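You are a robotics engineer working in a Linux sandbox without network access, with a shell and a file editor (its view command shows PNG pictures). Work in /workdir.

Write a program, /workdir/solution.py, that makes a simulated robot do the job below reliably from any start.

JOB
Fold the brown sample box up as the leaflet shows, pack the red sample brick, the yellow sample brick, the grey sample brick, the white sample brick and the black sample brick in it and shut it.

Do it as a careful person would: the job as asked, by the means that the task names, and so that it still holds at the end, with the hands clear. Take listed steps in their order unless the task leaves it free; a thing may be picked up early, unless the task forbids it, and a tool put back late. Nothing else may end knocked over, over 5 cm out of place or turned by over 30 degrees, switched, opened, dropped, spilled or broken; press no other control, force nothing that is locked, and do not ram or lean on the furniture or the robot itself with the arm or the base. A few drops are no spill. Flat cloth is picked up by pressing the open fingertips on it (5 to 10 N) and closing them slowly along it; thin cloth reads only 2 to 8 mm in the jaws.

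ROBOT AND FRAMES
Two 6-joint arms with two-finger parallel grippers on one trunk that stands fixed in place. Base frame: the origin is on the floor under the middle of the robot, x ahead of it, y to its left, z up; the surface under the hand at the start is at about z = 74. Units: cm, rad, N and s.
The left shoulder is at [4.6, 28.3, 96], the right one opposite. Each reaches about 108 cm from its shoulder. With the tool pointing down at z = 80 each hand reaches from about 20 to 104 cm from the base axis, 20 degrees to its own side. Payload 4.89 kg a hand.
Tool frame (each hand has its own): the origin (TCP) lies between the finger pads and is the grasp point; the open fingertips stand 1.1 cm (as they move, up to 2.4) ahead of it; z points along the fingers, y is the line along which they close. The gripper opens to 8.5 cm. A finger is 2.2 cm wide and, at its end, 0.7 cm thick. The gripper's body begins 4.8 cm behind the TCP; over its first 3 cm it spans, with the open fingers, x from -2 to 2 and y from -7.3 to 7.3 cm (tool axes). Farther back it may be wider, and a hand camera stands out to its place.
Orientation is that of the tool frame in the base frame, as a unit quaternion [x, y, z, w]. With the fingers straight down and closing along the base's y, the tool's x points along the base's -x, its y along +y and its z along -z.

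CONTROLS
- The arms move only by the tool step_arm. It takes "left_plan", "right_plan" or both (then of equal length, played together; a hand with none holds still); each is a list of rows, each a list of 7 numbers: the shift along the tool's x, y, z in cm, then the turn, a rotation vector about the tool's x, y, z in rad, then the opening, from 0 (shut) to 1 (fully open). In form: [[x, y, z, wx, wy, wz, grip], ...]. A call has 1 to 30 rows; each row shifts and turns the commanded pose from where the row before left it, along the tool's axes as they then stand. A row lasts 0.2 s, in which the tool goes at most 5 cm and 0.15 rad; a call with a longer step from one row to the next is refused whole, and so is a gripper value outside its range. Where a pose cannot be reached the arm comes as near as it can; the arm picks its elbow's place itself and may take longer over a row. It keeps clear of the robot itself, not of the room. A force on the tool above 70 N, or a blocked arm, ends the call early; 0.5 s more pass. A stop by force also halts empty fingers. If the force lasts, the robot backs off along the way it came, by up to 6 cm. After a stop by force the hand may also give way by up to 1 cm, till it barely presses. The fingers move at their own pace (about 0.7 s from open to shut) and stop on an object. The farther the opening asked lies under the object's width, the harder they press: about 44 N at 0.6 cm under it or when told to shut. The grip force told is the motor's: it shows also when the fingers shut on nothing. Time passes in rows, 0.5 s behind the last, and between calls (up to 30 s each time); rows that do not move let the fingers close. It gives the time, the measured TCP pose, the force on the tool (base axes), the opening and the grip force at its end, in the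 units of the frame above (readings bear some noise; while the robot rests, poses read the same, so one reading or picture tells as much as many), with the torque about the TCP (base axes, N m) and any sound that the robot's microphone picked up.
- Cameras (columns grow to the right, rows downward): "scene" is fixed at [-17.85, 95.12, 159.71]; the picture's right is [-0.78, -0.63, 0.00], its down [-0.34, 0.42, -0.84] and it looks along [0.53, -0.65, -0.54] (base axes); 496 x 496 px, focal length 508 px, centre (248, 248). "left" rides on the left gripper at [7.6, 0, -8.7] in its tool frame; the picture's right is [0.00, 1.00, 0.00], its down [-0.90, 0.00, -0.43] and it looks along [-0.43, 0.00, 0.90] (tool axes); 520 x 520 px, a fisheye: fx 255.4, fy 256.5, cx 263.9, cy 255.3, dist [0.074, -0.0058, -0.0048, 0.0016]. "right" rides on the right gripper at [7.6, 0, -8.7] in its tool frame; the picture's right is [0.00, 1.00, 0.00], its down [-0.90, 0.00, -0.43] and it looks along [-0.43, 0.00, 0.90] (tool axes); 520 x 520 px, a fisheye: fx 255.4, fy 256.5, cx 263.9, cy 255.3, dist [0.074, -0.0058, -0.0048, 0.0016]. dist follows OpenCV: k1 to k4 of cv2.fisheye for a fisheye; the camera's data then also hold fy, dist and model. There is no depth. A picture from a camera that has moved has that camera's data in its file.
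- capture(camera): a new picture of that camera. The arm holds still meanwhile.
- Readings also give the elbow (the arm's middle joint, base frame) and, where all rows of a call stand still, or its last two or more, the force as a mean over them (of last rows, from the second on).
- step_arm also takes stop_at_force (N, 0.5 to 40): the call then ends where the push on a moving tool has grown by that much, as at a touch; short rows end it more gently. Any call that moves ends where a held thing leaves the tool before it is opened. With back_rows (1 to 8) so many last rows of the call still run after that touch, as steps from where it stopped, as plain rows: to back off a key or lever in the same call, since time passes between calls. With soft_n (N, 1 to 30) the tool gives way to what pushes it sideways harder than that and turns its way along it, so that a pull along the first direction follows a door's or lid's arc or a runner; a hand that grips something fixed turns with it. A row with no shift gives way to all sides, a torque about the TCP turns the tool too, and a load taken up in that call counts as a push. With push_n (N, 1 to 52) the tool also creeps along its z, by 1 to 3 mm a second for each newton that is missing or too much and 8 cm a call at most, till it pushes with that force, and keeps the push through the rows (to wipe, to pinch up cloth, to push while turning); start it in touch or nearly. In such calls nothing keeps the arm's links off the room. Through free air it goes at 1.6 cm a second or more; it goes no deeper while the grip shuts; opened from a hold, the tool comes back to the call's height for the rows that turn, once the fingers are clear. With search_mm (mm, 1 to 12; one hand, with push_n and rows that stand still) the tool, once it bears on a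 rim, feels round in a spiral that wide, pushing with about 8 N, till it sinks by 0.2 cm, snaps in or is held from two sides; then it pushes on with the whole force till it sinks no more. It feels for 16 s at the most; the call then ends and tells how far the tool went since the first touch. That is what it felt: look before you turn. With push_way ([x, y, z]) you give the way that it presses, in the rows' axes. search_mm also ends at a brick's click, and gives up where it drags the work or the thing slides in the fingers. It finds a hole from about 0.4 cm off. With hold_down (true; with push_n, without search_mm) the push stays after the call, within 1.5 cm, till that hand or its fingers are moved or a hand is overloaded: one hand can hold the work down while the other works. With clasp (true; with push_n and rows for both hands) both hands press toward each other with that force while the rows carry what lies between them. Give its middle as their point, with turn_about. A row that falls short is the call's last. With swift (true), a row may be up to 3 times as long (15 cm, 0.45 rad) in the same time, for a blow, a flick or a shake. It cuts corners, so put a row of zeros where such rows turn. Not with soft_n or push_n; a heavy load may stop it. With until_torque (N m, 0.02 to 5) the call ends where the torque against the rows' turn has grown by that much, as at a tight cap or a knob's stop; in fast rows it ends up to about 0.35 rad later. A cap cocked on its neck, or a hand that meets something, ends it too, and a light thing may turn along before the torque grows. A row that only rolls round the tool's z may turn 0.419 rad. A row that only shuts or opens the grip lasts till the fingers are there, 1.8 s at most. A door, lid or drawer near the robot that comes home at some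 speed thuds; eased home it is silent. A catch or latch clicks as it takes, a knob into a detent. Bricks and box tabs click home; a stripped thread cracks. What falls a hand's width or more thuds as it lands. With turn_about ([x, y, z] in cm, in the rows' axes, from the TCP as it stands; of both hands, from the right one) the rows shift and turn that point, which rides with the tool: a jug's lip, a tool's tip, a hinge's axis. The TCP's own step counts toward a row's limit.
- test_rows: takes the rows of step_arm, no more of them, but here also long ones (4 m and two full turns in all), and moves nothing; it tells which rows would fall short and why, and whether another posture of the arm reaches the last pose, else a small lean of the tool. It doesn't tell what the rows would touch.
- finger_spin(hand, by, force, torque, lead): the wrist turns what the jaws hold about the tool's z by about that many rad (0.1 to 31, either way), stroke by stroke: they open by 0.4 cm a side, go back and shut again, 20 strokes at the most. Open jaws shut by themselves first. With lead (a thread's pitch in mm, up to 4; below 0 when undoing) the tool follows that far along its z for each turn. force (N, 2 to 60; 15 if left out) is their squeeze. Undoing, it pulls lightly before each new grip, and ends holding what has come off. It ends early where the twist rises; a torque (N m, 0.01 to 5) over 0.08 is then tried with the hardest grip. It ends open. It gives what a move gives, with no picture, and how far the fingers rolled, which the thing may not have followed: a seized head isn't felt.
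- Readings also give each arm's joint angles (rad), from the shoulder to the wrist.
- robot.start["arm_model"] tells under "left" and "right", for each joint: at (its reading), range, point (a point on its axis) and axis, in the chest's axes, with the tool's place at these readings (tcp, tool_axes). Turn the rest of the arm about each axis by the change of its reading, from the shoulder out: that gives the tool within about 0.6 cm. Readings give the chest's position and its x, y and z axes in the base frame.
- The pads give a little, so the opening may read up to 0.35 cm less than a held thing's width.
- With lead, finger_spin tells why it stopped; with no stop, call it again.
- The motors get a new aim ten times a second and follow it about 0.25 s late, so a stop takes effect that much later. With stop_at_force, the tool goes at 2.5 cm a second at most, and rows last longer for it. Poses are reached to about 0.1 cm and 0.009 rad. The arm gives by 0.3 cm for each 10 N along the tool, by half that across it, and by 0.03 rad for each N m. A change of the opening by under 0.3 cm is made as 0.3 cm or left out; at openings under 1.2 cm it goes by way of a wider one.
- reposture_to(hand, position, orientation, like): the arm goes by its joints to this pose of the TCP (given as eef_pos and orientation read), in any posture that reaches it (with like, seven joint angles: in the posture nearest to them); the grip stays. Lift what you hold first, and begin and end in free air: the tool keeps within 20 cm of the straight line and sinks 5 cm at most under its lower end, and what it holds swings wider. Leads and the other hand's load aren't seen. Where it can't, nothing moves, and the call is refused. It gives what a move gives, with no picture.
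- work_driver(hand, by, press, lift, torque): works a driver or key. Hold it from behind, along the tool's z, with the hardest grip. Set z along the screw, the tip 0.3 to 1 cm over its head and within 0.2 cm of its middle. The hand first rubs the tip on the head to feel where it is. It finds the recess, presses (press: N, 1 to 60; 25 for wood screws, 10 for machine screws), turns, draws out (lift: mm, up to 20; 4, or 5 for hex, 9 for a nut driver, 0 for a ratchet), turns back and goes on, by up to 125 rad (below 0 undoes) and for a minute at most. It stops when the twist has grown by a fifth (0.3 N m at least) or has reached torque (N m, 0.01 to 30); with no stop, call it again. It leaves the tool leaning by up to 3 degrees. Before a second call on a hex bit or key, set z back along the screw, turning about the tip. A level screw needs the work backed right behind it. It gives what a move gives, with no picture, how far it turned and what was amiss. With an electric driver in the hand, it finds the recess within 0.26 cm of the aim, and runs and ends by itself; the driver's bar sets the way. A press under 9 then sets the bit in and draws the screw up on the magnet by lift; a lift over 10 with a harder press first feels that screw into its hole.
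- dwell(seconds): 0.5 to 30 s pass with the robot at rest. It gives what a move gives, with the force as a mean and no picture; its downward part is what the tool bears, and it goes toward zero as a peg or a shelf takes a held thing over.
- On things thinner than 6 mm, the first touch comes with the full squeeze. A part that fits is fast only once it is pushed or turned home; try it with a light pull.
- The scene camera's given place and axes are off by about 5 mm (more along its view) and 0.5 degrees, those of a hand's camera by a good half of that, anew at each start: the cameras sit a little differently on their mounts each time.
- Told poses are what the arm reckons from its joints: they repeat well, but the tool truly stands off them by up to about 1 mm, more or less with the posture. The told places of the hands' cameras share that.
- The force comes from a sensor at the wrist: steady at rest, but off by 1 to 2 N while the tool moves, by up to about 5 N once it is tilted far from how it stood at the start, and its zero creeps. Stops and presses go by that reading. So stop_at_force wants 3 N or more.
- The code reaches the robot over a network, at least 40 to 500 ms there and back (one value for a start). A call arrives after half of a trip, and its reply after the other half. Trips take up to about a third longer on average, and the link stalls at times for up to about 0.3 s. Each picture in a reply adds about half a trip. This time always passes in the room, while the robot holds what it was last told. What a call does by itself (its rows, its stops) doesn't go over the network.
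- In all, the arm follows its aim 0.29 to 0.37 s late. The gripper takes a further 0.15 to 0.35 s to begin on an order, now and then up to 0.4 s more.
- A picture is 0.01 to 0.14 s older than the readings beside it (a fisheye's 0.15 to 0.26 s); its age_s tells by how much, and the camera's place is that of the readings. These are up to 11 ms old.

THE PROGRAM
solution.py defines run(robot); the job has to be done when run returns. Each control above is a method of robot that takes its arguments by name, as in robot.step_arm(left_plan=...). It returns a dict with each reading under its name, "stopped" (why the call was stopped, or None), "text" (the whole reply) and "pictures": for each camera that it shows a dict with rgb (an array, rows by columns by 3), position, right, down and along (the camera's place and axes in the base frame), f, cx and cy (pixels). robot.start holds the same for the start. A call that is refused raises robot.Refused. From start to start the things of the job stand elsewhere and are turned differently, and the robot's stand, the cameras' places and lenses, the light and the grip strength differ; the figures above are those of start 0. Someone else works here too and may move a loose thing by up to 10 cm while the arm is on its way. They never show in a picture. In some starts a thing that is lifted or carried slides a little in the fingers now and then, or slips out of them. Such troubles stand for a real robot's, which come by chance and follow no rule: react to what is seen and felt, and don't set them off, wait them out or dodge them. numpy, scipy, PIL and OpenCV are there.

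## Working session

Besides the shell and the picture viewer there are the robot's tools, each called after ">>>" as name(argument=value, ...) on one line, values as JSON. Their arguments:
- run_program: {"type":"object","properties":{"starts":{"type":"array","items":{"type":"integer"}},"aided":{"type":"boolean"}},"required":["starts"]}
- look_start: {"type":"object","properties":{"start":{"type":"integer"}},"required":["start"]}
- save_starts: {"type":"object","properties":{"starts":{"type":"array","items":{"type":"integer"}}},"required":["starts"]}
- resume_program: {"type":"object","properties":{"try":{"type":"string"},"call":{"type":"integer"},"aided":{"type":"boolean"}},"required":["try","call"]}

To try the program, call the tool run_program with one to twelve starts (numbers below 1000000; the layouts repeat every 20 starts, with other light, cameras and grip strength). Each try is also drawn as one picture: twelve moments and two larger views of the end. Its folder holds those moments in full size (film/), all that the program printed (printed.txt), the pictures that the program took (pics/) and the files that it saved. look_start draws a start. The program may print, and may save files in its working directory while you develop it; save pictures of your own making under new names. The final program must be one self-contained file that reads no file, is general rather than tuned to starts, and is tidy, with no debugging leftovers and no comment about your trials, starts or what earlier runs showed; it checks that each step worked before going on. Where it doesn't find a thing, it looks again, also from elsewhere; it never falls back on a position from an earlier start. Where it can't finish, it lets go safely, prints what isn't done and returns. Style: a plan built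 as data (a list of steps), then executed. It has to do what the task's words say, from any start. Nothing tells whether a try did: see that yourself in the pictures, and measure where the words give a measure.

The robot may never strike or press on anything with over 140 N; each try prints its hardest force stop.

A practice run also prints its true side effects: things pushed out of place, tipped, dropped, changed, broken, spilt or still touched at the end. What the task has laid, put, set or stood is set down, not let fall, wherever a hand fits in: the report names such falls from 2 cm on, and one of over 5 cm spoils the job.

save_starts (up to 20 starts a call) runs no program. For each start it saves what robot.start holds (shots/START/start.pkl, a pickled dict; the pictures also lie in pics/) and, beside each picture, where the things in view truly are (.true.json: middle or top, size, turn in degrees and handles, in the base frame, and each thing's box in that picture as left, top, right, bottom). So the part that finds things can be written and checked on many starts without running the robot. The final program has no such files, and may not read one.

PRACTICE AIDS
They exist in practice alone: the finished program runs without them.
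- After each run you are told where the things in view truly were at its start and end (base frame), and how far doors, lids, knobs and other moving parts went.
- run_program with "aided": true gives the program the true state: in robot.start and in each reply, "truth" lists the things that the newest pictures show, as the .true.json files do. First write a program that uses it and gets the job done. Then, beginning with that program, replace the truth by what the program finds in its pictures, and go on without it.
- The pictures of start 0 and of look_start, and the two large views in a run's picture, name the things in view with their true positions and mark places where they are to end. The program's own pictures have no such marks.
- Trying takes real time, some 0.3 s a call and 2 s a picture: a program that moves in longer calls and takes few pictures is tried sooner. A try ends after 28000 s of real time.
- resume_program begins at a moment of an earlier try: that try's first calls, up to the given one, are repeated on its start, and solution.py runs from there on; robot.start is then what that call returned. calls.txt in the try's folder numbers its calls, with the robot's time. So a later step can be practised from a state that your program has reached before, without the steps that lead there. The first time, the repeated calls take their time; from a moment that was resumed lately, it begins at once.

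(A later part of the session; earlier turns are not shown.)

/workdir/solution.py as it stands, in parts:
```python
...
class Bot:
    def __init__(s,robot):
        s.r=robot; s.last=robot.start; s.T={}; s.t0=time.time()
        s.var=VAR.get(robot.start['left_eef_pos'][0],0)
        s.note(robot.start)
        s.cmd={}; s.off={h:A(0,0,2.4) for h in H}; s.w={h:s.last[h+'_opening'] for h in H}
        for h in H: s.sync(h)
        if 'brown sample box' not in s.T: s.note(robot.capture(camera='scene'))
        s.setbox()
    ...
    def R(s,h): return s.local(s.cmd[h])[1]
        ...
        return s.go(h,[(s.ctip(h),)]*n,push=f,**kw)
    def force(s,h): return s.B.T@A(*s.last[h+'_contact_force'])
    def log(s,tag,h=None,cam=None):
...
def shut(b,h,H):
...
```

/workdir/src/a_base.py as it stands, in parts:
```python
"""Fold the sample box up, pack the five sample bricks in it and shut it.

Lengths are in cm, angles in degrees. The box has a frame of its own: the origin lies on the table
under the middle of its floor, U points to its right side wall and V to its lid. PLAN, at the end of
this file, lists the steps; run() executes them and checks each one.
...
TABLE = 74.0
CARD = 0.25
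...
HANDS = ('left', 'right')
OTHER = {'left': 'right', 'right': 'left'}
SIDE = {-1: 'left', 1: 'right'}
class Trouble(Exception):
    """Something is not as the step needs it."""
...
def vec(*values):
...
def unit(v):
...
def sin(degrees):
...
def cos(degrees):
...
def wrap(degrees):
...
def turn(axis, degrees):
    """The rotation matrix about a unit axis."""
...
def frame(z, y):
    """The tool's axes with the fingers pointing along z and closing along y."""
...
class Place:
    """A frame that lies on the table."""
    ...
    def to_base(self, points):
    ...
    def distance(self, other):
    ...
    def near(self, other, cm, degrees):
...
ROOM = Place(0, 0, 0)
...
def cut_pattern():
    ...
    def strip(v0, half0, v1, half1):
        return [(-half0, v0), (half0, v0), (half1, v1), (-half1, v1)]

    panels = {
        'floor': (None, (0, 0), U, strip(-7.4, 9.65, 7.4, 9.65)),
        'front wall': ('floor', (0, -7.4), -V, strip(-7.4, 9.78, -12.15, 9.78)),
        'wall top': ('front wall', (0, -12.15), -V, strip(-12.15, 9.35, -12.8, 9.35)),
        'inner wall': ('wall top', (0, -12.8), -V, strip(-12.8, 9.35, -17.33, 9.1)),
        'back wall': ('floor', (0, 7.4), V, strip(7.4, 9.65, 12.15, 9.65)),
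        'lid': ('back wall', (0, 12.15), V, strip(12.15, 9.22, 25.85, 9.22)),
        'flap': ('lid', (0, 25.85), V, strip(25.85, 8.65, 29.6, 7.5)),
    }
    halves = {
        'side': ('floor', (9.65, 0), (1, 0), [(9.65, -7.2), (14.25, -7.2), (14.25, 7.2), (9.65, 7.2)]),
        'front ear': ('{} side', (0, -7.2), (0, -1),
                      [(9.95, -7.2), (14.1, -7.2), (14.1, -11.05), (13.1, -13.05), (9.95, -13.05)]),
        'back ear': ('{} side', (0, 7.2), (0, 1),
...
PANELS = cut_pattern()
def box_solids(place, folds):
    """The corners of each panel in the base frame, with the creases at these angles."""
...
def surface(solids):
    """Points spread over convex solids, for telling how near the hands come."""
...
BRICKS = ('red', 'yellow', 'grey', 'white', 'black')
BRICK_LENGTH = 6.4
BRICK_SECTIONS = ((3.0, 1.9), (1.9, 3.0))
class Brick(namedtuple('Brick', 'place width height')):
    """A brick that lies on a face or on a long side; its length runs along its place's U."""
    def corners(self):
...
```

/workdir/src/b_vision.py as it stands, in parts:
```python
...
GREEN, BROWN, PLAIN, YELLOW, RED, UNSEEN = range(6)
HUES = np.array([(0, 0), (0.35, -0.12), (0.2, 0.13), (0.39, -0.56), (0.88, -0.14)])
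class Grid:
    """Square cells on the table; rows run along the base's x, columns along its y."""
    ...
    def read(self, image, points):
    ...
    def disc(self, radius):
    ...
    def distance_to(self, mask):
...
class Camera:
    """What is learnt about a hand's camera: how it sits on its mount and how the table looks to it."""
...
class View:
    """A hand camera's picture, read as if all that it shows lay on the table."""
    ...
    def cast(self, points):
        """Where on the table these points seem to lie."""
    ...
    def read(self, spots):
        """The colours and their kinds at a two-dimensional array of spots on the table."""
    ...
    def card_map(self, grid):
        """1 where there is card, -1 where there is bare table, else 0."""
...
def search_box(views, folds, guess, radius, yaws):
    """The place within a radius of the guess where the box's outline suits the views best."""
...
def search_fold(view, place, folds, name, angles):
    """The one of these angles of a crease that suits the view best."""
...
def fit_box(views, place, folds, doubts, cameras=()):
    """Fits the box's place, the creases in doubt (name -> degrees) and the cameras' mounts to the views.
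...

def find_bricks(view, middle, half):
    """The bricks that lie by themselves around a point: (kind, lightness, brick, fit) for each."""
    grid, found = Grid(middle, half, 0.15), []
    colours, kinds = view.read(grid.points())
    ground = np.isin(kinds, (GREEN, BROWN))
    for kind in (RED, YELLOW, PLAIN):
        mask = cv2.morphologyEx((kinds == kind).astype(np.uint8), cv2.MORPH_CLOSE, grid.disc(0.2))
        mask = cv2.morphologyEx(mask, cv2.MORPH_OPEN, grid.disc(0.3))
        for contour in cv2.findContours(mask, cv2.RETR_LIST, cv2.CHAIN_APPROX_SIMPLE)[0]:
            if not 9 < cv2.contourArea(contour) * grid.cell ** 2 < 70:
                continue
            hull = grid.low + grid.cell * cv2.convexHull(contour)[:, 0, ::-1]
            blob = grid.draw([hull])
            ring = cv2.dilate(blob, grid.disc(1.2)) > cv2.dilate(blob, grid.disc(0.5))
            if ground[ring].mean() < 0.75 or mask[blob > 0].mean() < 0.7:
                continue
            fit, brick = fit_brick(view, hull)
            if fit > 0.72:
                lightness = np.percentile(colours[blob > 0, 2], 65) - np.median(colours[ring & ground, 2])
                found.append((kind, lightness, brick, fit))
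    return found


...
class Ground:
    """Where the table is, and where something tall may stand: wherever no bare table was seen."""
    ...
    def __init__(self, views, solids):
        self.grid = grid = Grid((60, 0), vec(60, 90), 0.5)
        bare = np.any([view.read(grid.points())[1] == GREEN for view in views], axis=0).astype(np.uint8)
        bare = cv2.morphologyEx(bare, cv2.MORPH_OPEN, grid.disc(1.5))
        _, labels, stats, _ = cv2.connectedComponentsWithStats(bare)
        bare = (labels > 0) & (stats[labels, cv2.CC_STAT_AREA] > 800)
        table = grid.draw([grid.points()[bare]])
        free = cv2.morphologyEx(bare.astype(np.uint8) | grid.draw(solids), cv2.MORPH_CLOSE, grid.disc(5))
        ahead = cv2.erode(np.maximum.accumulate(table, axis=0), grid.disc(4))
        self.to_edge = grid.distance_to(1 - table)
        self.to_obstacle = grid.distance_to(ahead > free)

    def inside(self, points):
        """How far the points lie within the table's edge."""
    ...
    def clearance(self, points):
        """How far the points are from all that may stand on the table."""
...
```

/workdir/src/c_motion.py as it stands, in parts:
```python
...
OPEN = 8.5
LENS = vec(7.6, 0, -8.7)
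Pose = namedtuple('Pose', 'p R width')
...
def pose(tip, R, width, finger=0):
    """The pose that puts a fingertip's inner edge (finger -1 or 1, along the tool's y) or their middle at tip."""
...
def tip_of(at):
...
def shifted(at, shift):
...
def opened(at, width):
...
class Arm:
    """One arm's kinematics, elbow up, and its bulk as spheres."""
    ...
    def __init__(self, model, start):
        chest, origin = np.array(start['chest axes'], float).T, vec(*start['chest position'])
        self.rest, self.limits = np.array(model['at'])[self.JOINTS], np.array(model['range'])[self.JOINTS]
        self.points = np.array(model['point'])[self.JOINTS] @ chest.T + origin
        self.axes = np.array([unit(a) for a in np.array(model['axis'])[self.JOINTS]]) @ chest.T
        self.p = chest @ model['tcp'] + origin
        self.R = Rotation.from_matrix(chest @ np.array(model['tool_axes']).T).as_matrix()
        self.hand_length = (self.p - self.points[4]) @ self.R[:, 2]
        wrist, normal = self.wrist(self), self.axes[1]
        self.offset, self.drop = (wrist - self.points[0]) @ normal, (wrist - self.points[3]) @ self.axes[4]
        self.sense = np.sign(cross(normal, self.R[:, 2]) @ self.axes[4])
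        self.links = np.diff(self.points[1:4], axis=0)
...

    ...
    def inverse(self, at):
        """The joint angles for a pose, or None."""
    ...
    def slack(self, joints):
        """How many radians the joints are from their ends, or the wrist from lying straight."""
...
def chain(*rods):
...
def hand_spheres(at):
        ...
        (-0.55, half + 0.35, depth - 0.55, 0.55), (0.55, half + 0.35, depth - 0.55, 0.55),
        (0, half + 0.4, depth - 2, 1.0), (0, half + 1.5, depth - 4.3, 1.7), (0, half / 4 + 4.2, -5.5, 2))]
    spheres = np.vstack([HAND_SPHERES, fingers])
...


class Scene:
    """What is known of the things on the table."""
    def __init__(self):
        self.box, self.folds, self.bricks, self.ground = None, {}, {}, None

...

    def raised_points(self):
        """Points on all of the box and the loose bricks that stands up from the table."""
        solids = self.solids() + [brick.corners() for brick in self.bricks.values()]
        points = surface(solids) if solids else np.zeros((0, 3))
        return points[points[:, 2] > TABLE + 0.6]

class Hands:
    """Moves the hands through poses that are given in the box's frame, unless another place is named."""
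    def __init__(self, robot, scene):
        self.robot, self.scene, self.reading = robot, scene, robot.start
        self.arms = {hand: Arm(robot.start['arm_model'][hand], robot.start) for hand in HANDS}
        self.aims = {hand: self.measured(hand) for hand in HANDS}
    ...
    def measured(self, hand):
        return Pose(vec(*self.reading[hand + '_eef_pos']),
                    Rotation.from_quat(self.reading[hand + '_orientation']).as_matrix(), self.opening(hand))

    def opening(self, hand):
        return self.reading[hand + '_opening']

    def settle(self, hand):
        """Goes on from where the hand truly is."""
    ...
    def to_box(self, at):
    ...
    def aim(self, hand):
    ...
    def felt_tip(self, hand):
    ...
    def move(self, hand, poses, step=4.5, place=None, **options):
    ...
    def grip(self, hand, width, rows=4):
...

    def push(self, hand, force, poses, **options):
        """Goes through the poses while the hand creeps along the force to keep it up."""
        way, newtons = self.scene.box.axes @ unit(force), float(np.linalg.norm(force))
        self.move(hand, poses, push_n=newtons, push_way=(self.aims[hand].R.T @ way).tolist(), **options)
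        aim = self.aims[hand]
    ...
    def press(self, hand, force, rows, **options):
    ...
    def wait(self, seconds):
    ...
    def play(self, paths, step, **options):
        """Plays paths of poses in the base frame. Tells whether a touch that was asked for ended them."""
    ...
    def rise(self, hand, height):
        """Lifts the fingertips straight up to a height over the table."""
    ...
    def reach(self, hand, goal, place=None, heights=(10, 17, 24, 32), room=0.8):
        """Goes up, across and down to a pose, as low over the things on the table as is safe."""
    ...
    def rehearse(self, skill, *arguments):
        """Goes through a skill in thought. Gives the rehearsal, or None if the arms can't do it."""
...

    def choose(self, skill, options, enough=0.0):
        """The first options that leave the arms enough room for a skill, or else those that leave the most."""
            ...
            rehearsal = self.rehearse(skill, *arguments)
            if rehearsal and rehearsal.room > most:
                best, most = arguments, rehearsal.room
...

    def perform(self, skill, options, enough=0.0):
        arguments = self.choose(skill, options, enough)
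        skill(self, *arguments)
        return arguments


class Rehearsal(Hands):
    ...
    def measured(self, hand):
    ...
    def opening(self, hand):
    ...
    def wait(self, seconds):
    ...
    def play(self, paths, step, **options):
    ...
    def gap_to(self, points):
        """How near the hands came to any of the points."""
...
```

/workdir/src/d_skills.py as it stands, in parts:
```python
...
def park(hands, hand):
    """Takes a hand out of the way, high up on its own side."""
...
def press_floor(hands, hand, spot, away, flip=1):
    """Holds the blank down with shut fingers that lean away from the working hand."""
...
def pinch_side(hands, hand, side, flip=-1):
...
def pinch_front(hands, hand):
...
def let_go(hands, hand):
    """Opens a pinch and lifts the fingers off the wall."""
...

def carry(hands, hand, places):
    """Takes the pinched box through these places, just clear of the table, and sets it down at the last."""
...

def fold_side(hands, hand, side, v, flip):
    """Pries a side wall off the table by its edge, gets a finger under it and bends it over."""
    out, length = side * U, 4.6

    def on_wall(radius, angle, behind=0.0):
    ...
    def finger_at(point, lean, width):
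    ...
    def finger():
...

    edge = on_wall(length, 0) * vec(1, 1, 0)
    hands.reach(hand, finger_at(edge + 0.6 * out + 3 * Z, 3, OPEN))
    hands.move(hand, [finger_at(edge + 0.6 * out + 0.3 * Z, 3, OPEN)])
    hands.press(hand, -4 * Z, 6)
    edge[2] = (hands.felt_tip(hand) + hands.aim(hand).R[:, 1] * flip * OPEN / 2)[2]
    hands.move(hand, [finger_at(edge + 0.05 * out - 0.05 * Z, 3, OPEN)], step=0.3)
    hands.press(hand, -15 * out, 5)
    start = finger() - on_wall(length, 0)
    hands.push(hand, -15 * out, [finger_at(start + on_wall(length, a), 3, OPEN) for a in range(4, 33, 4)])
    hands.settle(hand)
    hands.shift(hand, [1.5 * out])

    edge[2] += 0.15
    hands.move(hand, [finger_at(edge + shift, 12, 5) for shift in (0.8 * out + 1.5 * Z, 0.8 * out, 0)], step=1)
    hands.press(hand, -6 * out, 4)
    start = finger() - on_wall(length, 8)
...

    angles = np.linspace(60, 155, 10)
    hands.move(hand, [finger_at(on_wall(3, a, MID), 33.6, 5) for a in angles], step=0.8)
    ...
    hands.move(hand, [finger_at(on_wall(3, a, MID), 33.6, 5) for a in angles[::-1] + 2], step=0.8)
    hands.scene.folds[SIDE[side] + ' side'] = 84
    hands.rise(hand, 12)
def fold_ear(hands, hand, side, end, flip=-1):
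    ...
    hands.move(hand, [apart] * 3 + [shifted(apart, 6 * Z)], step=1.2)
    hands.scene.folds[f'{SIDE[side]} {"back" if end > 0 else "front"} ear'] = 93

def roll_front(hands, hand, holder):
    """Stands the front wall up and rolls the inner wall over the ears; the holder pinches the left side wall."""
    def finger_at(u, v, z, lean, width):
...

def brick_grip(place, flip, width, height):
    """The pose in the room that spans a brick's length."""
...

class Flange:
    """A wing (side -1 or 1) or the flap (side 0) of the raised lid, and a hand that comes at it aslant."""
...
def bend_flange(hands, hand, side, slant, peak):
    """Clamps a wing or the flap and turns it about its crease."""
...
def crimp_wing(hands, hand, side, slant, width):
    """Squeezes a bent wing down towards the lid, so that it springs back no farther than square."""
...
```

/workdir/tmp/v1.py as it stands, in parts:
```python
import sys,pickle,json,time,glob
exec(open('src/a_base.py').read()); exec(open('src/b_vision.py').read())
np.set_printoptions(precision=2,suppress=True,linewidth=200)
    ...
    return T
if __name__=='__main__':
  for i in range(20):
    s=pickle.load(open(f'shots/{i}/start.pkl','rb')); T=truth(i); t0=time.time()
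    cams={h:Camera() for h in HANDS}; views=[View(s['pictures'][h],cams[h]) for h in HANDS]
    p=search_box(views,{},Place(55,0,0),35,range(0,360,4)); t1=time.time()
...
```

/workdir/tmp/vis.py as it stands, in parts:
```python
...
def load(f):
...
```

```bash
cd /workdir; python3 - <<'E'
def sub(f,a,b):
    s=open(f).read(); assert s.count(a)==1,(f,a,s.count(a)); open(f,'w').write(s.replace(a,b))
m='src/c_motion.py'; k='src/d_skills.py'; v='src/b_vision.py'
sub(m,"(0, half + 1.5, depth - 4.3, 1.7)","(0, half + 1.2, depth - 4.2, 1.3)")
sub(m,'''    def settle(self, hand):''','''    def holds(self, hand, size):
        return abs(self.opening(hand) - size) < 0.7

    def settle(self, hand):''')
sub(m,'''    def push(self, hand, force, poses, **options):
        self.move(hand, poses[-1:])
''','''    def holds(self, hand, size):
        return True

    def push(self, hand, force, poses, **options):
        self.move(hand, poses[-1:])
''')
sub(m,'''    def choose(self, skill, options, enough=0.0):''','''    def choose(self, skill, options, enough=0.0, avoid=()):''')
sub(m,"if rehearsal and rehearsal.room > most:","if rehearsal and rehearsal.room > most and rehearsal.gap_to(avoid) > 0:")
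sub(m,'''    def perform(self, skill, options, enough=0.0):
        arguments = self.choose(skill, options, enough)
        skill(self, *arguments)
        return arguments
''','''    def perform(self, skill, options, enough=0.0, avoid=()):
        skill(self, *self.choose(skill, options, enough, avoid))
''')
sub(m,'''    def raised_points(self):
        """Points on all of the box and the loose bricks that stands up from the table."""
        solids = self.solids() + [brick.corners() for brick in self.bricks.values()]
''','''    def has_room_at(self, place, overhang=0.0):
        """Whether the box would stand on the table there, clear of all that is tall."""
        solids = box_solids(place, self.folds)
        floor = solids[0] + (place.origin - solids[0]) * overhang
        return self.ground.inside(floor).min() > 0.5 and self.ground.clearance(np.vstack(solids)).min() > 1.5

    def raised_points(self, without=None):
        """Points on all of the box and the loose bricks that stands up from the table."""
        solids = self.solids() + [brick.corners() for name, brick in self.bricks.items() if name != without]
''')
sub(m,"self.box, self.folds, self.bricks, self.ground = None, {}, {}, None","self.box, self.folds, self.bricks, self.ground = None, {}, {}, Ground([], [])")
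sub(v,'''        bare = np.any([view.read(grid.points())[1] == GREEN for view in views], axis=0).astype(np.uint8)
''','''        if not views:
            self.to_edge = self.to_obstacle = np.zeros(grid.shape)
            self.to_obstacle[:60] = 20
            return
        bare = np.any([view.read(grid.points())[1] == GREEN for view in views], axis=0).astype(np.uint8)
''')
sub(v,'''def find_bricks(view, middle, half):
    """The bricks that lie by themselves around a point: (kind, lightness, brick, fit) for each."""
    grid, found = Grid(middle, half, 0.15), []
''','''def misfit(view, solids):
    """The area in square cm in which the view shows table within the solids' outline, or card beside it."""
    grid = Grid(solids[0].mean(0), 50, 0.2)
    seen, shape = view.card_map(grid), grid.draw([view.cast(corners) for corners in solids])
    within, beside = cv2.erode(shape, grid.disc(0.4)), cv2.dilate(shape, grid.disc(5)) - cv2.dilate(shape, grid.disc(0.4))
    wrong = (within & (seen < 0)) | (beside & (seen > 0))
    return cv2.morphologyEx(wrong, cv2.MORPH_OPEN, grid.disc(0.4)).sum() * grid.cell ** 2


def brick_name(kind, lightness):
    if kind == PLAIN:
        return 'white' if lightness > 0.33 else 'grey' if lightness > -0.3 else 'black'
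    return 'red' if kind == RED else 'yellow'


def find_bricks(view):
    """The bricks that lie by themselves under the camera: (how well it is seen, name, brick) for each."""
    eye = view.pose()[0]
    grid, found = Grid(eye, 1.1 * (eye[2] - TABLE), 0.15), []
''')
sub(v,'''                lightness = np.percentile(colours[blob > 0, 2], 65) - np.median(colours[ring & ground, 2])
                found.append((kind, lightness, brick, fit))
''','''                lightness = (np.percentile(colours[blob > 0, 2], 65)
                             - np.median((colours[..., 2] - 0.23 * (kinds == BROWN))[ring & ground]))
                found.append((fit - np.linalg.norm(eye - brick.place.origin) / 200, brick_name(kind, lightness), brick))
''')
s=open(k).read()
a=s.index('def carry('); b=s.index('def fold_side(')
s=s[:a]+'''def way(start, goal, spin, middle=None):
    """Places from start to goal, turning by spin; the way bends through a middle point if there is one."""
    ends = [(start.x, start.y), middle or ((start.x + goal.x) / 2, (start.y + goal.y) / 2), (goal.x, goal.y)]
    points = np.array([ends[0], ends[1], ends[1], ends[2]], float)
    spins = (0, 0, spin, spin) if middle else (0, spin / 2, spin / 2, spin)
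    stops = np.column_stack([points, start.yaw + np.array(spins)])
    return [Place(*stop) for a, b in zip(stops, stops[1:])
            for stop in np.linspace(a, b, int(np.max(np.abs(b - a) / (2.5, 2.5, 7)) + 1.999))[1:]] or [goal]


def carry(hands, hand, places):
    """Takes the pinched box through these places, just clear of the table, and sets it down at the last."""
    held, scene = opened(hands.to_box(hands.measured(hand)), 0), hands.scene
    if not all(scene.has_room_at(place, overhang=0.8) for place in places):
        raise Trouble('the box has no free way')
    lifted = shifted(held, 1.3 * Z)
    hands.move(hand, [lifted], step=1)
    hands.settle(hand)
    hands.move(hand, [hands.to_base(lifted, place) for place in places], step=2.6, place=ROOM)
    scene.box = places[-1]
    hands.move(hand, [held], step=1)


'''+s[b:]
a=s.index('    edge = on_wall(length, 0)'); b=s.index('    edge[2] += 0.15')
body=s[a:b]
s=s[:a]+'''    edge = on_wall(length, 0) * vec(1, 1, 0)
    hands.reach(hand, finger_at(edge + 0.6 * out + 3 * Z, 3, OPEN))
    hands.move(hand, [finger_at(edge + 0.6 * out + 0.3 * Z, 3, OPEN)])
    hands.press(hand, -4 * Z, 6)
    edge[2] = (hands.felt_tip(hand) + hands.aim(hand).R[:, 1] * flip * OPEN / 2)[2]
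    if hands.scene.folds.get(name, 0) < 6:
        hands.move(hand, [finger_at(edge + 0.05 * out - 0.05 * Z, 3, OPEN)], step=0.3)
        hands.press(hand, -15 * out, 5)
        start = finger() - on_wall(length, 0)
        hands.push(hand, -15 * out, [finger_at(start + on_wall(length, a), 3, OPEN) for a in range(4, 33, 4)])
        hands.settle(hand)
        hands.shift(hand, [1.5 * out])

'''+s[b:]
a=s.index('    hands.press(hand, -6 * out, 4)'); b=s.index('    angles = np.linspace(60, 155, 10)')
s=s[:a]+'''    if hands.scene.folds.get(name, 0) < 30:
        hands.press(hand, -6 * out, 4)
        start = finger() - on_wall(length, 8)
        hands.push(hand, -6 * out,
                   [finger_at(start + on_wall(length, 8 + a), 12 + 0.6 * a, 5) for a in range(4, 37, 4)])
        hands.settle(hand)

'''+s[b:]
s=s.replace("out, length = side * U, 4.6","name, out, length = SIDE[side] + ' side', side * U, 4.6").replace("hands.scene.folds[SIDE[side] + ' side'] = 84","hands.scene.folds[name] = 84")
a=s.index('def brick_grip('); b=s.index('class Flange')
s=s[:a]+'''def move_brick(hands, hand, name, flip, place, place_flip, floor, heights):
    """Takes a brick by its ends and sets it down at a place, on a floor this high over the table."""
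    def spanning(at, way_round, height):
        return pose(vec(at.x, at.y, height + 0.45), frame(-Z, way_round * at.axes[:, 0]), BRICK_LENGTH)

    brick = hands.scene.bricks[name]
    low = opened(spanning(brick.place, flip, 0), OPEN)
    hands.reach(hand, shifted(low, (brick.height + 0.3) * Z), ROOM, room=0.3)
    if hands.move(hand, [low], place=ROOM, stop_at_force=8):
        raise Trouble(f'the fingers landed on something at the {name} brick')
    hands.grip(hand, BRICK_LENGTH - 1.2)
    if not hands.holds(hand, BRICK_LENGTH):
        raise Trouble(f'the fingers missed the {name} brick')
    del hands.scene.bricks[name]
    low = opened(spanning(place, place_flip, floor), BRICK_LENGTH - 1.2)
    hands.reach(hand, shifted(low, 2.6 * Z), ROOM, heights, room=0.3)
    if not hands.holds(hand, BRICK_LENGTH):
        raise Trouble(f'the {name} brick slipped out')
    hands.move(hand, [shifted(low, -0.15 * Z)], place=ROOM, stop_at_force=5)
    hands.grip(hand, BRICK_LENGTH + 1, 3)
    hands.rise(hand, 8)


'''+s[b:]
open(k,'w').write(s)
E
cat > src/e_job.py <<'E'

# ------------------------------------------------------------- rehearsals of whole stages, for planning

def start_side(hands, side, holder, v, swing, flip):
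    """Folds a side wall wherever the blank lies."""
    press_floor(hands, holder, vec(-3 * side, v, 0), turn(Z, swing) @ (-side * U))
    fold_side(hands, OTHER[holder], side, v, flip)


def move_blank(hands, hand, side, flip, places):
    park(hands, OTHER[hand])
    pinch_side(hands, hand, side, flip)
    carry(hands, hand, places)
    let_go(hands, hand)


def form_tray(hands, place, first_side):
    """All that is done with the box at the work place, up to the packing."""
    hands.scene.box = place
    if not hands.scene.has_room_at(place):
        raise Trouble('no room for the blank')
    start_side(hands, -first_side, SIDE[first_side], 0, 0, first_side)
    for side in (-1, 1):
        hands.rise(SIDE[-side], 10)
        park(hands, SIDE[side])
        pinch_side(hands, SIDE[-side], -side)
        for end in (-1, 1):
            fold_ear(hands, SIDE[side], side, end)
    roll_front(hands, 'right', 'left')
    seat_front(hands, 'right')
    raise_back(hands, 'right', 'left', 1)


def fold_wing(hands, side, slant, width=1.85):
    if hands.scene.folds.get(SIDE[side] + ' wing', 0) < 62:
        bend_flange(hands, 'right', side, slant, 130)
    crimp_wing(hands, 'right', side, slant, width)


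def work_on_lid(hands, places, side, slant):
    """Takes the box to where a wing is folded; after the right wing the lid is shut there too."""
    if not hands.scene.has_room_at(places[-1]):
        raise Trouble('no room for the box')
    carry(hands, 'left', places)
    fold_wing(hands, side, slant)
    if side > 0:
        bend_flange(hands, 'right', 0, 60, 115)
        park(hands, 'right')
        let_go(hands, 'left')
        shut_lid(hands, 'right', 'left')


# ----------------------------------------------------------------------------------- the job

WORK_PLACES = [Place(x, y, -90) for x in (51, 55, 59) for y in (2, -2, -6, -10, -14, -18)]
WING_PLACES = {
    -1: [Place(x, y, yaw) for yaw in (180, -170) for y in (0, -6, -12, -18) for x in (55, 59, 51)],
    1: [Place(x, y, yaw) for yaw in (-150, -140) for y in (-11, -16, -21) for x in (47, 50, 53, 56)],
}
SEARCH_SPOTS = [(x, y) for y in (20, -20, 42, -42) for x in (42, 68)]
SLOTS = dict(zip(BRICKS, (0, 3.4, 6.8, -3.4, -6.8)))


class Job:
    """The steps of the job and their checks. Each raises Trouble where something is amiss."""

    def __init__(self, robot):
        self.robot, self.scene = robot, Scene()
        self.hands = Hands(robot, self.scene)
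        self.cameras = {hand: Camera() for hand in HANDS}
        self.holding, self.packed = {}, []
        self.first_side = self.start_options = self.work_place = self.keep_out = self.slant = None

    # ---- looking

    def capture(self, hand):
        return View(self.robot.capture(camera=hand)['pictures'][hand], self.cameras[hand])

    def look(self, hand, point, heights, yaw=0.0):
        """A view from over a point, or from as near to it as the hand can get."""
        aside = vec(0, 1 if hand == 'left' else -1, 0)
        rolls = sorted((yaw, yaw + 180), key=lambda roll: -sin(roll) * aside[1] - cos(roll))
        self.hands.perform(hover, [(hand, vec(*point[:2], height) + shift * aside, roll)
                                   for height in heights for shift in (0, 5, 11)
                                   for roll in (*rolls, rolls[0] + 60, rolls[0] - 60)], enough=1)
        return self.capture(hand)

    def note_bricks(self, views):
        """Takes in where the views show loose bricks, and gives their names."""
        scene, found = self.scene, {}
        for _, name, brick in sorted(itertools.chain(*map(find_bricks, views)), key=lambda seen: seen[0]):
            spot = brick.place.origin
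            if name not in self.packed and scene.ground.inside(spot) > 0 and scene.ground.clearance(spot) > 0:
                found[name] = brick
        scene.bricks.update(found)
        return found

    def see(self, hand, unsure=None):
        """Finds the box again; unsure names the creases that may stand at any of the angles given."""
        scene, unsure = self.scene, unsure or {}
        for heights in ((30, 38), (42, 48)):
            middle = np.vstack(scene.solids()).mean(0)
            view = self.look(hand, middle, heights, scene.box.yaw)
            for search in (False, True):
                place, folds = scene.box, dict(scene.folds)
                if search:
                    place = search_box([view], folds, place, 14, place.yaw + np.arange(-60, 61, 3))
                for name, angles in unsure.items():
                    folds[name] = search_fold(view, place, folds, name, angles)
                doubts = {name: 10 if name in unsure else 4 if folds.get(name) else 1
                          for name in PANELS if name.endswith(('side', 'wing', 'back wall', 'lid', 'flap'))}
                place, folds, agreeing = fit_box([view], place, folds, doubts)
                if agreeing > 20 and misfit(view, box_solids(place, folds)) < 12:
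                    scene.box = place
                    scene.folds.update({name: folds[name] for name in folds
                                        if name in unsure or name in ('back wall', 'lid') and scene.folds.get('back wall')})
                    self.note_bricks([view])
                    return view
        raise Trouble('the box does not look as it should')

    def measure(self, hand, name, low, high, angles=range(0, 121, 5)):
        self.see(hand, {name: angles})
        if not low <= self.scene.folds[name] <= high:
            raise Trouble(f'the {name} stands at {self.scene.folds[name]:.0f} degrees')

    def search_table(self, is_found):
        """Looks from more and more places until a thing is found, and gives the views."""
        views = []
        for x, y in SEARCH_SPOTS:
            if is_found(views):
                break
            hand = 'left' if y > 0 else 'right'
            self.free(OTHER[hand])
            views.append(self.look(hand, (x, y), (44,)))
        return views

    def survey(self):
        """Finds the table, what stands on it, the blank and the bricks."""
        scene, hands = self.scene, self.hands
        views = [View(self.robot.start['pictures'][hand], self.cameras[hand]) for hand in HANDS]
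        for hand in HANDS:
            hands.rise(hand, 34)
        for hand in sorted(HANDS, key=lambda name: -abs(hands.aims[name].p[1])):
            park(hands, hand)
        for hand, side in zip(HANDS, (1, -1)):
            for x, y, roll in ((52, 38, 90), (52, 10, 90), (48, 8, 0), (70, 14, 0)):
                hands.perform(hover, [(hand, vec(x, y * side, 45), roll * side * way_round) for way_round in (1, -1)])
                views.append(self.capture(hand))
            park(hands, hand)

        def is_found(more):
            place = search_box(views[2:] + more, {}, Place(55, 0, 0), 45, range(0, 360, 4))
            scene.box, _, agreeing = fit_box(views[2:] + more, place, {}, {}, list(self.cameras.values()))
            scene.ground = Ground(views + more, scene.solids())
            return agreeing > 300 and len(self.note_bricks(views[2:] + more)) == len(BRICKS)

        self.search_table(is_found)

    def check_survey(self):
        missing = [name for name in BRICKS if name not in self.scene.bricks]
        if missing:
            raise Trouble(f'the {missing[0]} brick is not to be seen')

    def calibrate(self):
        """Learns from close views of the flat blank how the cameras sit on the hands."""
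        scene, views = self.scene, []
        for hand in HANDS:
            self.free(OTHER[hand])
            views.append(self.see(hand))
            views.append(self.look(hand, scene.box.to_base(5 * V), (36, 44), scene.box.yaw + 90))
        scene.box, _, agreeing = fit_box(views, scene.box, {}, {}, list(self.cameras.values()))
        if agreeing < 200 or max(misfit(view, scene.solids()) for view in views) > 12:
            raise Trouble('the views of the blank disagree')

    # ---- holding

    def release(self, hand):
        if self.holding.pop(hand, 'floor') != 'floor':
            let_go(self.hands, hand)

    def free(self, hand):
        self.release(hand)
        park(self.hands, hand)

    def hold_side(self, side):
        """Has the hand on that side pinch the side wall, while the other one has just seen the box."""
        holder = SIDE[side]
        if self.holding.get(holder) != 'side':
            self.free(OTHER[holder])
            self.release(holder)
            self.see(holder)
            pinch_side(self.hands, holder, side)
            self.holding[holder] = 'side'
            self.see(OTHER[holder])

    def hold_front(self):
        if self.holding.get('left') != 'front':
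            self.free('right')
            self.release('left')
            self.see('left')
            pinch_front(self.hands, 'left')
            self.holding['left'] = 'front'

    def withdraw(self):
        """Sets down what is held, lets go and takes both hands away."""
        hands = self.hands
        for hand in HANDS:
            hands.settle(hand)
            if hand not in self.holding and hands.aims[hand].width < hands.opening(hand) - 0.6:
                hands.play({hand: [shifted(hands.aims[hand], Z * (TABLE - tip_of(hands.aims[hand])[2]))]}, 1,
                           stop_at_force=5)
                hands.grip(hand, hands.opening(hand) + 1)
            self.release(hand)
            hands.rise(hand, 24)
        for hand in sorted(HANDS, key=lambda name: -abs(hands.aims[name].p[1])):
            park(hands, hand)

    # ---- making room

    def plan_start(self):
        """Chooses the side wall to begin with and the work place, and marks the space that this takes."""
        scene, hands = self.scene, self.hands
        for hand in HANDS:
            self.free(hand)
        options = [(side, holder, v, swing, flip) for v, swing in ((0, 0), (0, 40), (0, -40), (4, 0), (-4, 0))
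                   for side in (1, -1) for holder in HANDS for flip in (1, -1)]
        bricks, scene.bricks = scene.bricks, {}
        try:
            self.start_options = hands.choose(start_side, options, enough=3)
            self.first_side = side = self.start_options[0]
            places = sorted(WORK_PLACES, key=lambda place: place.distance(scene.box) + place.x - 51)
            self.work_place = hands.choose(form_tray, [(place, side) for place in places], enough=1)[0]
            start = hands.rehearse(start_side, *self.start_options)
            swept = start.swept + hands.rehearse(form_tray, self.work_place, side).swept
            for hand in HANDS:
                start.rise(hand, 12)
            places = start.choose(move_blank, self.carry_options(), enough=1)[-1]
        finally:
            scene.bricks = bricks
        grid, spheres = scene.ground.grid, np.vstack(swept)
        taken = grid.draw([corners for place in [scene.box] + places for corners in box_solids(place, {})])
        taken |= grid.draw([self.work_place.to_base(np.array([(u, v, 0) for u in (-18, 18) for v in (11, 31)]))])
        for x, y, z, radius in spheres[spheres[:, 2] - spheres[:, 3] < TABLE + 2.5]:
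            taken |= grid.draw([vec(x, y) + radius * np.array([(1, 1), (1, -1), (-1, 1), (-1, -1)])])
        self.keep_out = grid.distance_to(taken)

    def carry_options(self):
        start, goal = self.scene.box, self.work_place
        spin = wrap(goal.yaw - start.yaw)
        ways = [way(start, goal, turning, middle)
                for middle in (None, (goal.x, goal.y), (goal.x, goal.y - 10), (goal.x - 6, goal.y - 16))
                for turning in ([spin] if abs(spin) < 120 else [spin, spin - np.copysign(360, spin)])]
        return [(hand, self.first_side, flip, places) for places in ways
                for hand in (SIDE[self.first_side], SIDE[-self.first_side]) for flip in (-1, 1)]

    def bricks_in_the_way(self):
        grid = self.scene.ground.grid
        return [name for name, brick in self.scene.bricks.items()
                if grid.read(self.keep_out, surface([brick.corners()])).min() < 1.2]

    def find_brick(self, name):
        """Looks at a brick from close by, and for it where it is no longer there. Gives the hand that is over it."""
        scene = self.scene
        for _ in range(4):
            if name not in scene.bricks:
                self.note_bricks(self.search_table(lambda views: name in self.note_bricks(views[-1:])))
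                if name not in scene.bricks:
                    break
            known = scene.bricks[name].place
            hand = 'left' if known.y > scene.box.y else 'right'
            self.free(OTHER[hand])
            self.release(hand)
            if name not in self.note_bricks([self.look(hand, known.origin, (24, 32, 42), known.yaw + 90)]):
                del scene.bricks[name]
            elif scene.bricks[name].place.distance(known) < 4:
                return hand
        raise Trouble(f'the {name} brick is not to be found')

    def shift_brick(self, name, places, floor, heights):
        hand = self.find_brick(name)
        options = [(hand, name, flip, place, place_flip, floor, heights)
                   for place in places() for flip in (1, -1) for place_flip in (flip, -flip)]
        self.hands.perform(move_brick, options, enough=4, avoid=self.scene.raised_points(without=name))
        return hand

    def put_aside(self, name):
        scene, grid = self.scene, self.scene.ground.grid

        def places():
            points, old = grid.points(), scene.bricks[name].place
            free = (self.keep_out > 6) & (scene.ground.to_edge > 7) & (scene.ground.to_obstacle > 12)
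            for other, brick in scene.bricks.items():
                if other != name:
                    free &= np.linalg.norm(points - brick.place.origin[:2], axis=-1) > 10
            spots = points[free & (points[..., 0] > 32) & (np.linalg.norm(points, axis=-1) < 85)]
            costs = np.linalg.norm(spots - old.origin[:2], axis=-1) + 30 * ((spots[:, 1] > scene.box.y) != (old.y > scene.box.y))
            return [Place(*spot, old.yaw) for spot in spots[np.argsort(costs)][:600:100]]

        hand = self.shift_brick(name, places, 0, (3.2, 7, 12, 24))
        at = self.hands.aims[hand]
        scene.bricks[name] = Brick(Place(*at.p[:2], np.degrees(np.arctan2(at.R[1, 1], at.R[0, 1]))), *BRICK_SECTIONS[0])

    def make_room(self):
        """Moves the bricks aside that lie where the blank or the hands will be."""
        for _ in range(2 * len(BRICKS)):
            for name in self.bricks_in_the_way()[:1]:
                self.put_aside(name)
        if self.bricks_in_the_way():
            raise Trouble('bricks are still in the way')

    # ---- the tray

    def fold_first_side(self):
        scene = self.scene
        for _ in range(4):
            if self.start_options is None:
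                self.plan_start()
            planned = scene.box
            self.make_room()
            side, holder, v, swing, flip = self.start_options
            self.free(OTHER[holder])
            self.see(holder, {SIDE[side] + ' side': range(0, 121, 5)})
            if scene.box.near(planned, 1.5, 4) and not self.bricks_in_the_way():
                press_floor(self.hands, holder, vec(-3 * side, v, 0), turn(Z, swing) @ (-side * U))
                self.holding[holder] = 'floor'
                self.see(OTHER[holder])
                if scene.box.near(planned, 1.5, 4):
                    return fold_side(self.hands, OTHER[holder], side, v, flip)
            self.start_options = None
        raise Trouble('the blank does not stay where it was seen')

    def check_first_side(self):
        self.measure(OTHER[self.start_options[1]], SIDE[self.first_side] + ' side', 76, 100)

    def bring_to_work_place(self):
        for hand in HANDS:
            self.release(hand)
            self.hands.rise(hand, 12)
        self.make_room()
        hand, side, flip, _ = self.hands.choose(move_blank, self.carry_options(), enough=1)
        self.free(OTHER[hand])
        self.see(hand)
        options = [option for option in self.carry_options() if option[0] == hand]
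        self.holding[hand] = 'side'
        self.hands.perform(move_blank, options, enough=1)
        del self.holding[hand]
        self.see(hand)

    def check_work_place(self):
        if not self.scene.box.near(self.work_place, 2.5, 7):
            raise Trouble('the blank is not at the work place')

    def fold_second_side(self):
        side = -self.first_side
        self.make_room()
        self.free(SIDE[side])
        self.see(SIDE[-side], {SIDE[side] + ' side': range(0, 121, 5)})
        press_floor(self.hands, SIDE[-side], vec(-3 * side, 0, 0), -side * U)
        self.holding[SIDE[-side]] = 'floor'
        self.see(SIDE[side])
        fold_side(self.hands, SIDE[side], side, 0, -side)

    def check_second_side(self):
        self.measure(SIDE[-self.first_side], SIDE[-self.first_side] + ' side', 76, 100)

    def fold_ear(self, side, end):
        self.hold_side(-side)
        fold_ear(self.hands, SIDE[side], side, end)

    def check_ear(self, side, end):
        self.measure(SIDE[side], f'{SIDE[side]} {"back" if end > 0 else "front"} ear', 70, 120, range(3, 121, 10))

    def roll_front(self):
        self.hold_side(-1)
        self.hands.heard = ''
        roll_front(self.hands, 'right', 'left')
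        self.scene.folds.update({'left side': 90, 'right side': 90})

    def check_front(self):
        self.see('right')

    def seat_front(self):
        for u, newtons in ((0, 15), (5, 22), (-3, 22)):
            if self.hands.heard.count('click') < 2:
                seat_front(self.hands, 'right', u, newtons)

    def check_tabs(self):
        if self.hands.heard.count('click') < 2:
            raise Trouble('the tabs did not click')

    def raise_back(self):
        self.hold_side(-1)
        self.see('right')
        raise_back(self.hands, 'right', 'left', 1)

    def check_back(self):
        self.measure('right', 'back wall', 28, 60, range(0, 91, 4))

    # ---- packing

    def pack(self, name):
        scene = self.scene
        if self.holding:
            self.release('left')
            self.free('right')
            self.see('left')
        self.shift_brick(name, lambda: [Place(*scene.box.to_base(vec(SLOTS[name], 0.3, 0))[:2], scene.box.yaw + 90)],
                         CARD, (6.5, 10, 17, 24))
        self.packed.append(name)

    def check_packed(self, name):
        hand = min(HANDS, key=lambda h: np.linalg.norm(self.hands.aims[h].p - self.scene.box.origin))
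        view = self.see(hand)
        top = self.scene.box.to_base(np.array([(SLOTS[name] + u, 0.3 + v, 2.1)
                                               for u in (-0.9, 0, 0.9) for v in np.linspace(-2.5, 2.5, 9)]))
        kinds = view.read(view.cast(top)[None])[1]
        if np.mean(kinds == {'red': RED, 'yellow': YELLOW}.get(name, PLAIN)) < 0.4:
            self.packed.remove(name)
            raise Trouble(f'the {name} brick is not in its place')

    # ---- the lid

    def place_for_wing(self, side):
        scene = self.scene
        self.hold_front()
        self.free('right')
        options = [(way(scene.box, place, wrap(place.yaw - scene.box.yaw)), side, slant)
                   for place in WING_PLACES[side] for slant in ((40, 48) if side < 0 else (52, 44))]
        places, _, self.slant = self.hands.choose(work_on_lid, options, enough=0.5)
        carry(self.hands, 'left', places)
        self.hands.press('left', -24 * Z, 5, hold_down=True)
        self.see('right')

    def fold_wing(self, side):
        self.place_for_wing(side)
        fold_wing(self.hands, side, self.slant)

    def check_wing(self, side):
        self.measure('right', SIDE[side] + ' wing', 84, 105)

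    def fold_flap(self):
        if not self.holding:
            self.place_for_wing(1)
        bend_flange(self.hands, 'right', 0, 60, 115)

    def check_flap(self):
        self.measure('right', 'flap', 45, 80)

    def shut_lid(self):
        self.release('left')
        self.see('right')
        park(self.hands, 'right')
        shut_lid(self.hands, 'right', 'left')

    def check_shut(self):
        self.free('left')
        self.hands.wait(3)
        self.measure('right', 'lid', 86, 100, range(0, 96, 4))


Step = namedtuple('Step', 'name action check arguments', defaults=(None, ()))

PLAN = [
    Step('find the blank and the bricks', Job.survey, Job.check_survey),
    Step('line the cameras up with the blank', Job.calibrate),
    Step('fold one side wall up', Job.fold_first_side, Job.check_first_side),
    Step('bring the blank in front of the robot', Job.bring_to_work_place, Job.check_work_place),
    Step('fold the other side wall up', Job.fold_second_side, Job.check_second_side),
    *[Step(f'fold the {SIDE[side]} {end_name} ear in', Job.fold_ear, Job.check_ear, (side, end))
      for side in (-1, 1) for end, end_name in ((-1, 'front'), (1, 'back'))],
    Step('fold the front wall up and roll the inner wall over', Job.roll_front, Job.check_front),
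    Step('click the tabs into their slots', Job.seat_front, Job.check_tabs),
    Step('fold the back wall up', Job.raise_back, Job.check_back),
    *[Step(f'pack the {name} brick', Job.pack, Job.check_packed, (name,)) for name in BRICKS],
    *[Step(f'fold the {SIDE[side]} wing in', Job.fold_wing, Job.check_wing, (side,)) for side in (-1, 1)],
    Step('fold the flap in', Job.fold_flap, Job.check_flap),
    Step('shut the lid', Job.shut_lid, Job.check_shut),
    Step('take the hands away', Job.withdraw),
]


def attempt(job, step, tries=3):
    """Does a step and checks it; after a failure the hands let go and it is tried again."""
    for _ in range(tries):
        try:
            step.action(job, *step.arguments)
            if step.check:
                step.check(job, *step.arguments)
            return True
        except (Trouble, job.robot.Refused) as trouble:
            print(f'Could not {step.name}: {trouble}.')
        try:
            job.withdraw()
        except (Trouble, job.robot.Refused) as trouble:
            print(f'Could not take the hands away: {trouble}.')
    return False


def run(robot):
    job = Job(robot)
    for index, step in enumerate(PLAN):
        if not attempt(job, step):
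            print('Not done: ' + '; '.join(left.name for left in PLAN[index:]) + '.')
            return
    print('The box is folded, packed and shut.')
E
cat > build.sh <<'E'
#!/bin/bash
# usage: build.sh [extra files appended for practice]
cd /workdir; cat src/a_base.py src/b_vision.py src/c_motion.py src/d_skills.py src/e_job.py "$@" > solution.py; python3 -m py_compile solution.py && wc -l solution.py
E
chmod +x build.sh
cat > tmp/fake.py <<'E'
"""Offline dry run: kinematic fake robot + ray-cast pictures of the believed box, true bricks, leaflet and table."""
import sys,pickle,json,time,glob,traceback
G={}; exec(compile(''.join(open(f'/workdir/src/{f}.py').read() for f in 'a_base b_vision c_motion d_skills e_job'.split()),'solution.py','exec'),G); globals().update({k:v for k,v in G.items() if k[0]!='_'})
np.set_printoptions(precision=2,suppress=True,linewidth=200)
def truth(i):
    T={}
    for f in glob.glob(f'/workdir/shots/{i}/pics/*.true.json'):
        t=json.load(open(f)); T.update({x['name']:x for x in (t['things'] if isinstance(t,dict) else t)})
    return T
def table_of(s):
    vs=[View(s['pictures'][h],Camera()) for h in HANDS]; g=Grid((60,0),vec(60,100),0.5)
    bare=np.any([v.read(g.points())[1]==GREEN for v in vs],axis=0).astype(np.uint8); bare=cv2.morphologyEx(bare,cv2.MORPH_OPEN,g.disc(2))
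    (cx,cy),(a,b),t=cv2.minAreaRect(g.points()[bare>0].astype(np.float32))
    if abs(wrap(2*t))>90: a,b,t=b,a,t-90
    t=wrap(2*t)/2; far=Place(cx,cy,t).to_base(vec(a/2,0,0)); P=Place(far[0],far[1],t)
    return P.to_base(np.array([(-73,-b/2,0),(0,-b/2,0),(0,b/2,0),(-73,b/2,0)]))
BASE=np.log(vec(95,118,98)+4)
def col(h,l): return tuple(map(float,np.exp(BASE+vec(h[0],0,h[1])+l-(h[0]+h[1])/3)-4))
COL={'table':col((0,0),0),'card':col(HUES[1],.23),'red':col(HUES[4],-.1),'yellow':col(HUES[3],.35),'grey':col((.2,.19),0),'white':col((.22,.08),.62),'black':col((.22,.15),-.6),'off':col((.25,.1),.2)}
class Fake:
    class Refused(Exception): pass
    def __init__(s,i):
        s.start=pickle.load(open(f'/workdir/shots/{i}/start.pkl','rb')); T=truth(i); s.T=T; s.table=table_of(s.start)
        s.pose={h:Pose(vec(*s.start[h+'_eef_pos']),Rotation.from_quat(s.start[h+'_orientation']).as_matrix(),8.5) for h in HANDS}
        b=T['brown sample box']; s.box0=Place(*b['centre'][:2],b['yaw']); s.moved=False
        s.bricks={n:Brick(Place(*T[n+' sample brick']['centre'][:2],T[n+' sample brick']['yaw']),3,1.9) for n in BRICKS}
        L=T['leaflet']; s.leaf=Place(*L['centre'][:2],L['yaw']).to_base(np.array([(u,v,z) for u in (-21,21) for v,z in ((-9.65,0),(9.65,0),(0,26.5))]))
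        s.held={}; s.clock=0; s.calls=0; s.pics=0; s.job=None; s.moves=0; s.low=99; s.arms={h:Arm(s.start['arm_model'][h],s.start) for h in HANDS}
        s.leafpts=cKDTree(np.vstack([np.linspace(np.linspace(s.leaf[k],s.leaf[k+3],30),np.linspace(s.leaf[2],s.leaf[5],30),20).reshape(-1,3) for k in (0,1)]))
        s.start=dict(s.start,pictures={h:s.render(h) for h in HANDS})
    def reply(s,text=''):
        r={'stopped':None,'text':text,'clock':s.clock}
        for h,a in s.pose.items(): r.update({h+'_eef_pos':a.p,h+'_orientation':Rotation.from_matrix(a.R).as_quat(),h+'_opening':6.3 if h in s.held else a.width,h+'_contact_force':[0,0,0]})
        return r
    def step_arm(s,left_plan=None,right_plan=None,**kw):
        s.calls+=1
        for h,plan in (('left',left_plan),('right',right_plan)):
            if not plan: continue
            assert len(plan)<=30; s.clock+=0.2*len(plan)+0.8
            for r in plan:
                assert np.linalg.norm(r[:3])<=5 and np.linalg.norm(r[3:6])<=0.15 and 0<=r[6]<=1,r
                a=s.pose[h]; a=s.pose[h]=Pose(a.p+a.R@r[:3],a.R@Rotation.from_rotvec(r[3:6]).as_matrix(),r[6]*8.5)
                q=s.arms[h].inverse(a); assert q is not None and s.arms[h].slack(q)>-0.0,('joint',h,q)
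                sp=np.vstack([hand_spheres(a),s.arms[h].spheres(a,q)]); s.low=min(s.low,np.min(s.leafpts.query(sp[:,:3])[0]-sp[:,3]))
                if h in s.held:
                    s.bricks[s.held[h]]=Brick(Place(*a.p[:2],np.degrees(np.arctan2(a.R[1,1],a.R[0,1]))),3,1.9)
                    if a.width>6.6: del s.held[h]
                elif abs(a.width-5.2)<0.01 and a.p[2]<77.5:
                    for n,b in s.bricks.items():
                        if np.linalg.norm(b.place.origin[:2]-a.p[:2])<1: s.held[h]=n; s.moves+=1
        return s.reply('heard: click, click' if kw.get('push_n')==15 and kw['push_way'][2]>0.9 else '')
    def dwell(s,seconds): s.clock+=seconds; return s.reply()
    def render(s,h):
        a=s.pose[h]; p=dict(s.start['pictures'][h]); p.update(position=a.p+a.R@LENS,right=a.R@V,down=a.R@unit(vec(-.9016,0,-.4326)),along=a.R@unit(vec(-.4326,0,.9016)))
        if not hasattr(s,'ray'):
            q=np.dstack(np.indices((520,520))[::-1]).reshape(-1,1,2).astype(float); xy=(q[:,0]-(p['cx'],p['cy']))/(p['f'],p['fy']); td=np.linalg.norm(xy,axis=1)+1e-9
            t=np.linspace(0,1.4,500); th=np.interp(td,t*np.polyval([*p['dist'][::-1],1],t*t),t); s.ray=np.column_stack([xy/td[:,None]*np.sin(th)[:,None],np.cos(th)])
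        p['rgb']=np.zeros((520,520,3),np.uint8); v=View(p,Camera()); g=Grid(p['position'],90,0.1); im=np.zeros(g.shape+(3,),np.uint8); im[:]=COL['off']
        def draw(P,c): cv2.fillConvexPoly(im,cv2.convexHull(np.rint((np.clip(v.cast(P),-500,500)-g.low)[:,::-1]/g.cell*16).astype(np.int32)),COL[c],shift=4)
        draw(s.table,'table'); sc=s.job.scene if s.job else None
        if sc and sc.folds and any(f>30 for f in sc.folds.values()): s.moved=True
        for P in (sc.solids() if s.moved else box_solids(s.box0,{})): draw(P,'card')
        if not(sc and sc.folds.get('lid',0)>50):
            for n,b in s.bricks.items(): draw(b.corners(),n)
        draw(s.leaf,'white')
        d=s.ray@np.column_stack([p['right'],p['down'],p['along']]).T; ok=d[:,2]<-0.05; Q=(p['position'][:2]+d[:,:2]*((TABLE-p['position'][2])/np.minimum(d[:,2],-0.05))[:,None]-g.low)/g.cell
        Q=Q.reshape(520,520,2).astype(np.float32); rgb=cv2.remap(im,Q[...,1],Q[...,0],cv2.INTER_LINEAR); rgb[~ok.reshape(520,520)]=0
        for poly in ([(185,295),(120,350),(30,480),(180,520),(175,350)],[(350,295),(415,350),(505,480),(355,520),(360,350)],[(170,420),(370,420),(370,520),(170,520)]): cv2.fillPoly(rgb,[np.array(poly)],(25,24,25))
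        p['rgb']=rgb; return p
    def capture(s,camera): s.pics+=1; return dict(s.reply(),pictures={camera:s.render(camera)})
def dry(i,verbose=False):
    r=Fake(i); job=r.job=Job(r); t0=time.time(); info=[]
    for st in PLAN:
        t1=time.time()
        try:
            st.action(job,*st.arguments)
            if st.check: st.check(job,*st.arguments)
        except Exception as e:
            print(i,'FAIL',st.name,repr(e)); tb=traceback.extract_tb(e.__traceback__); print('   ',[(f.name,f.lineno) for f in tb][1:]); pickle.dump(1,open('/dev/null','wb')); return r,job
        b=job.scene.box
        if 'bring' in st.name or 'wing' in st.name: info.append(f'({b.x:.0f},{b.y:.0f},{b.yaw:.0f})')
        if verbose: print(st.name,f'{r.clock:.0f}s cpu {time.time()-t1:.1f}')
    print(i,'ok',job.start_options,*info,f'aside {r.moves-5} leaf {r.low:.1f} sim {r.clock:.0f}s calls {r.calls} pics {r.pics} cpu {time.time()-t0:.0f}'); return r,job
if __name__=='__main__':
    for i in map(int,sys.argv[1:]): dry(i,len(sys.argv)==2)
E
./build.sh; OMP_NUM_THREADS=1 python3 tmp/fake.py 3
```

```text
1659 solution.py
3 FAIL find the blank and the bricks Trouble('the right hand has no free way')
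    [('survey', 1298), ('park', 822), ('reach', 711)]
```

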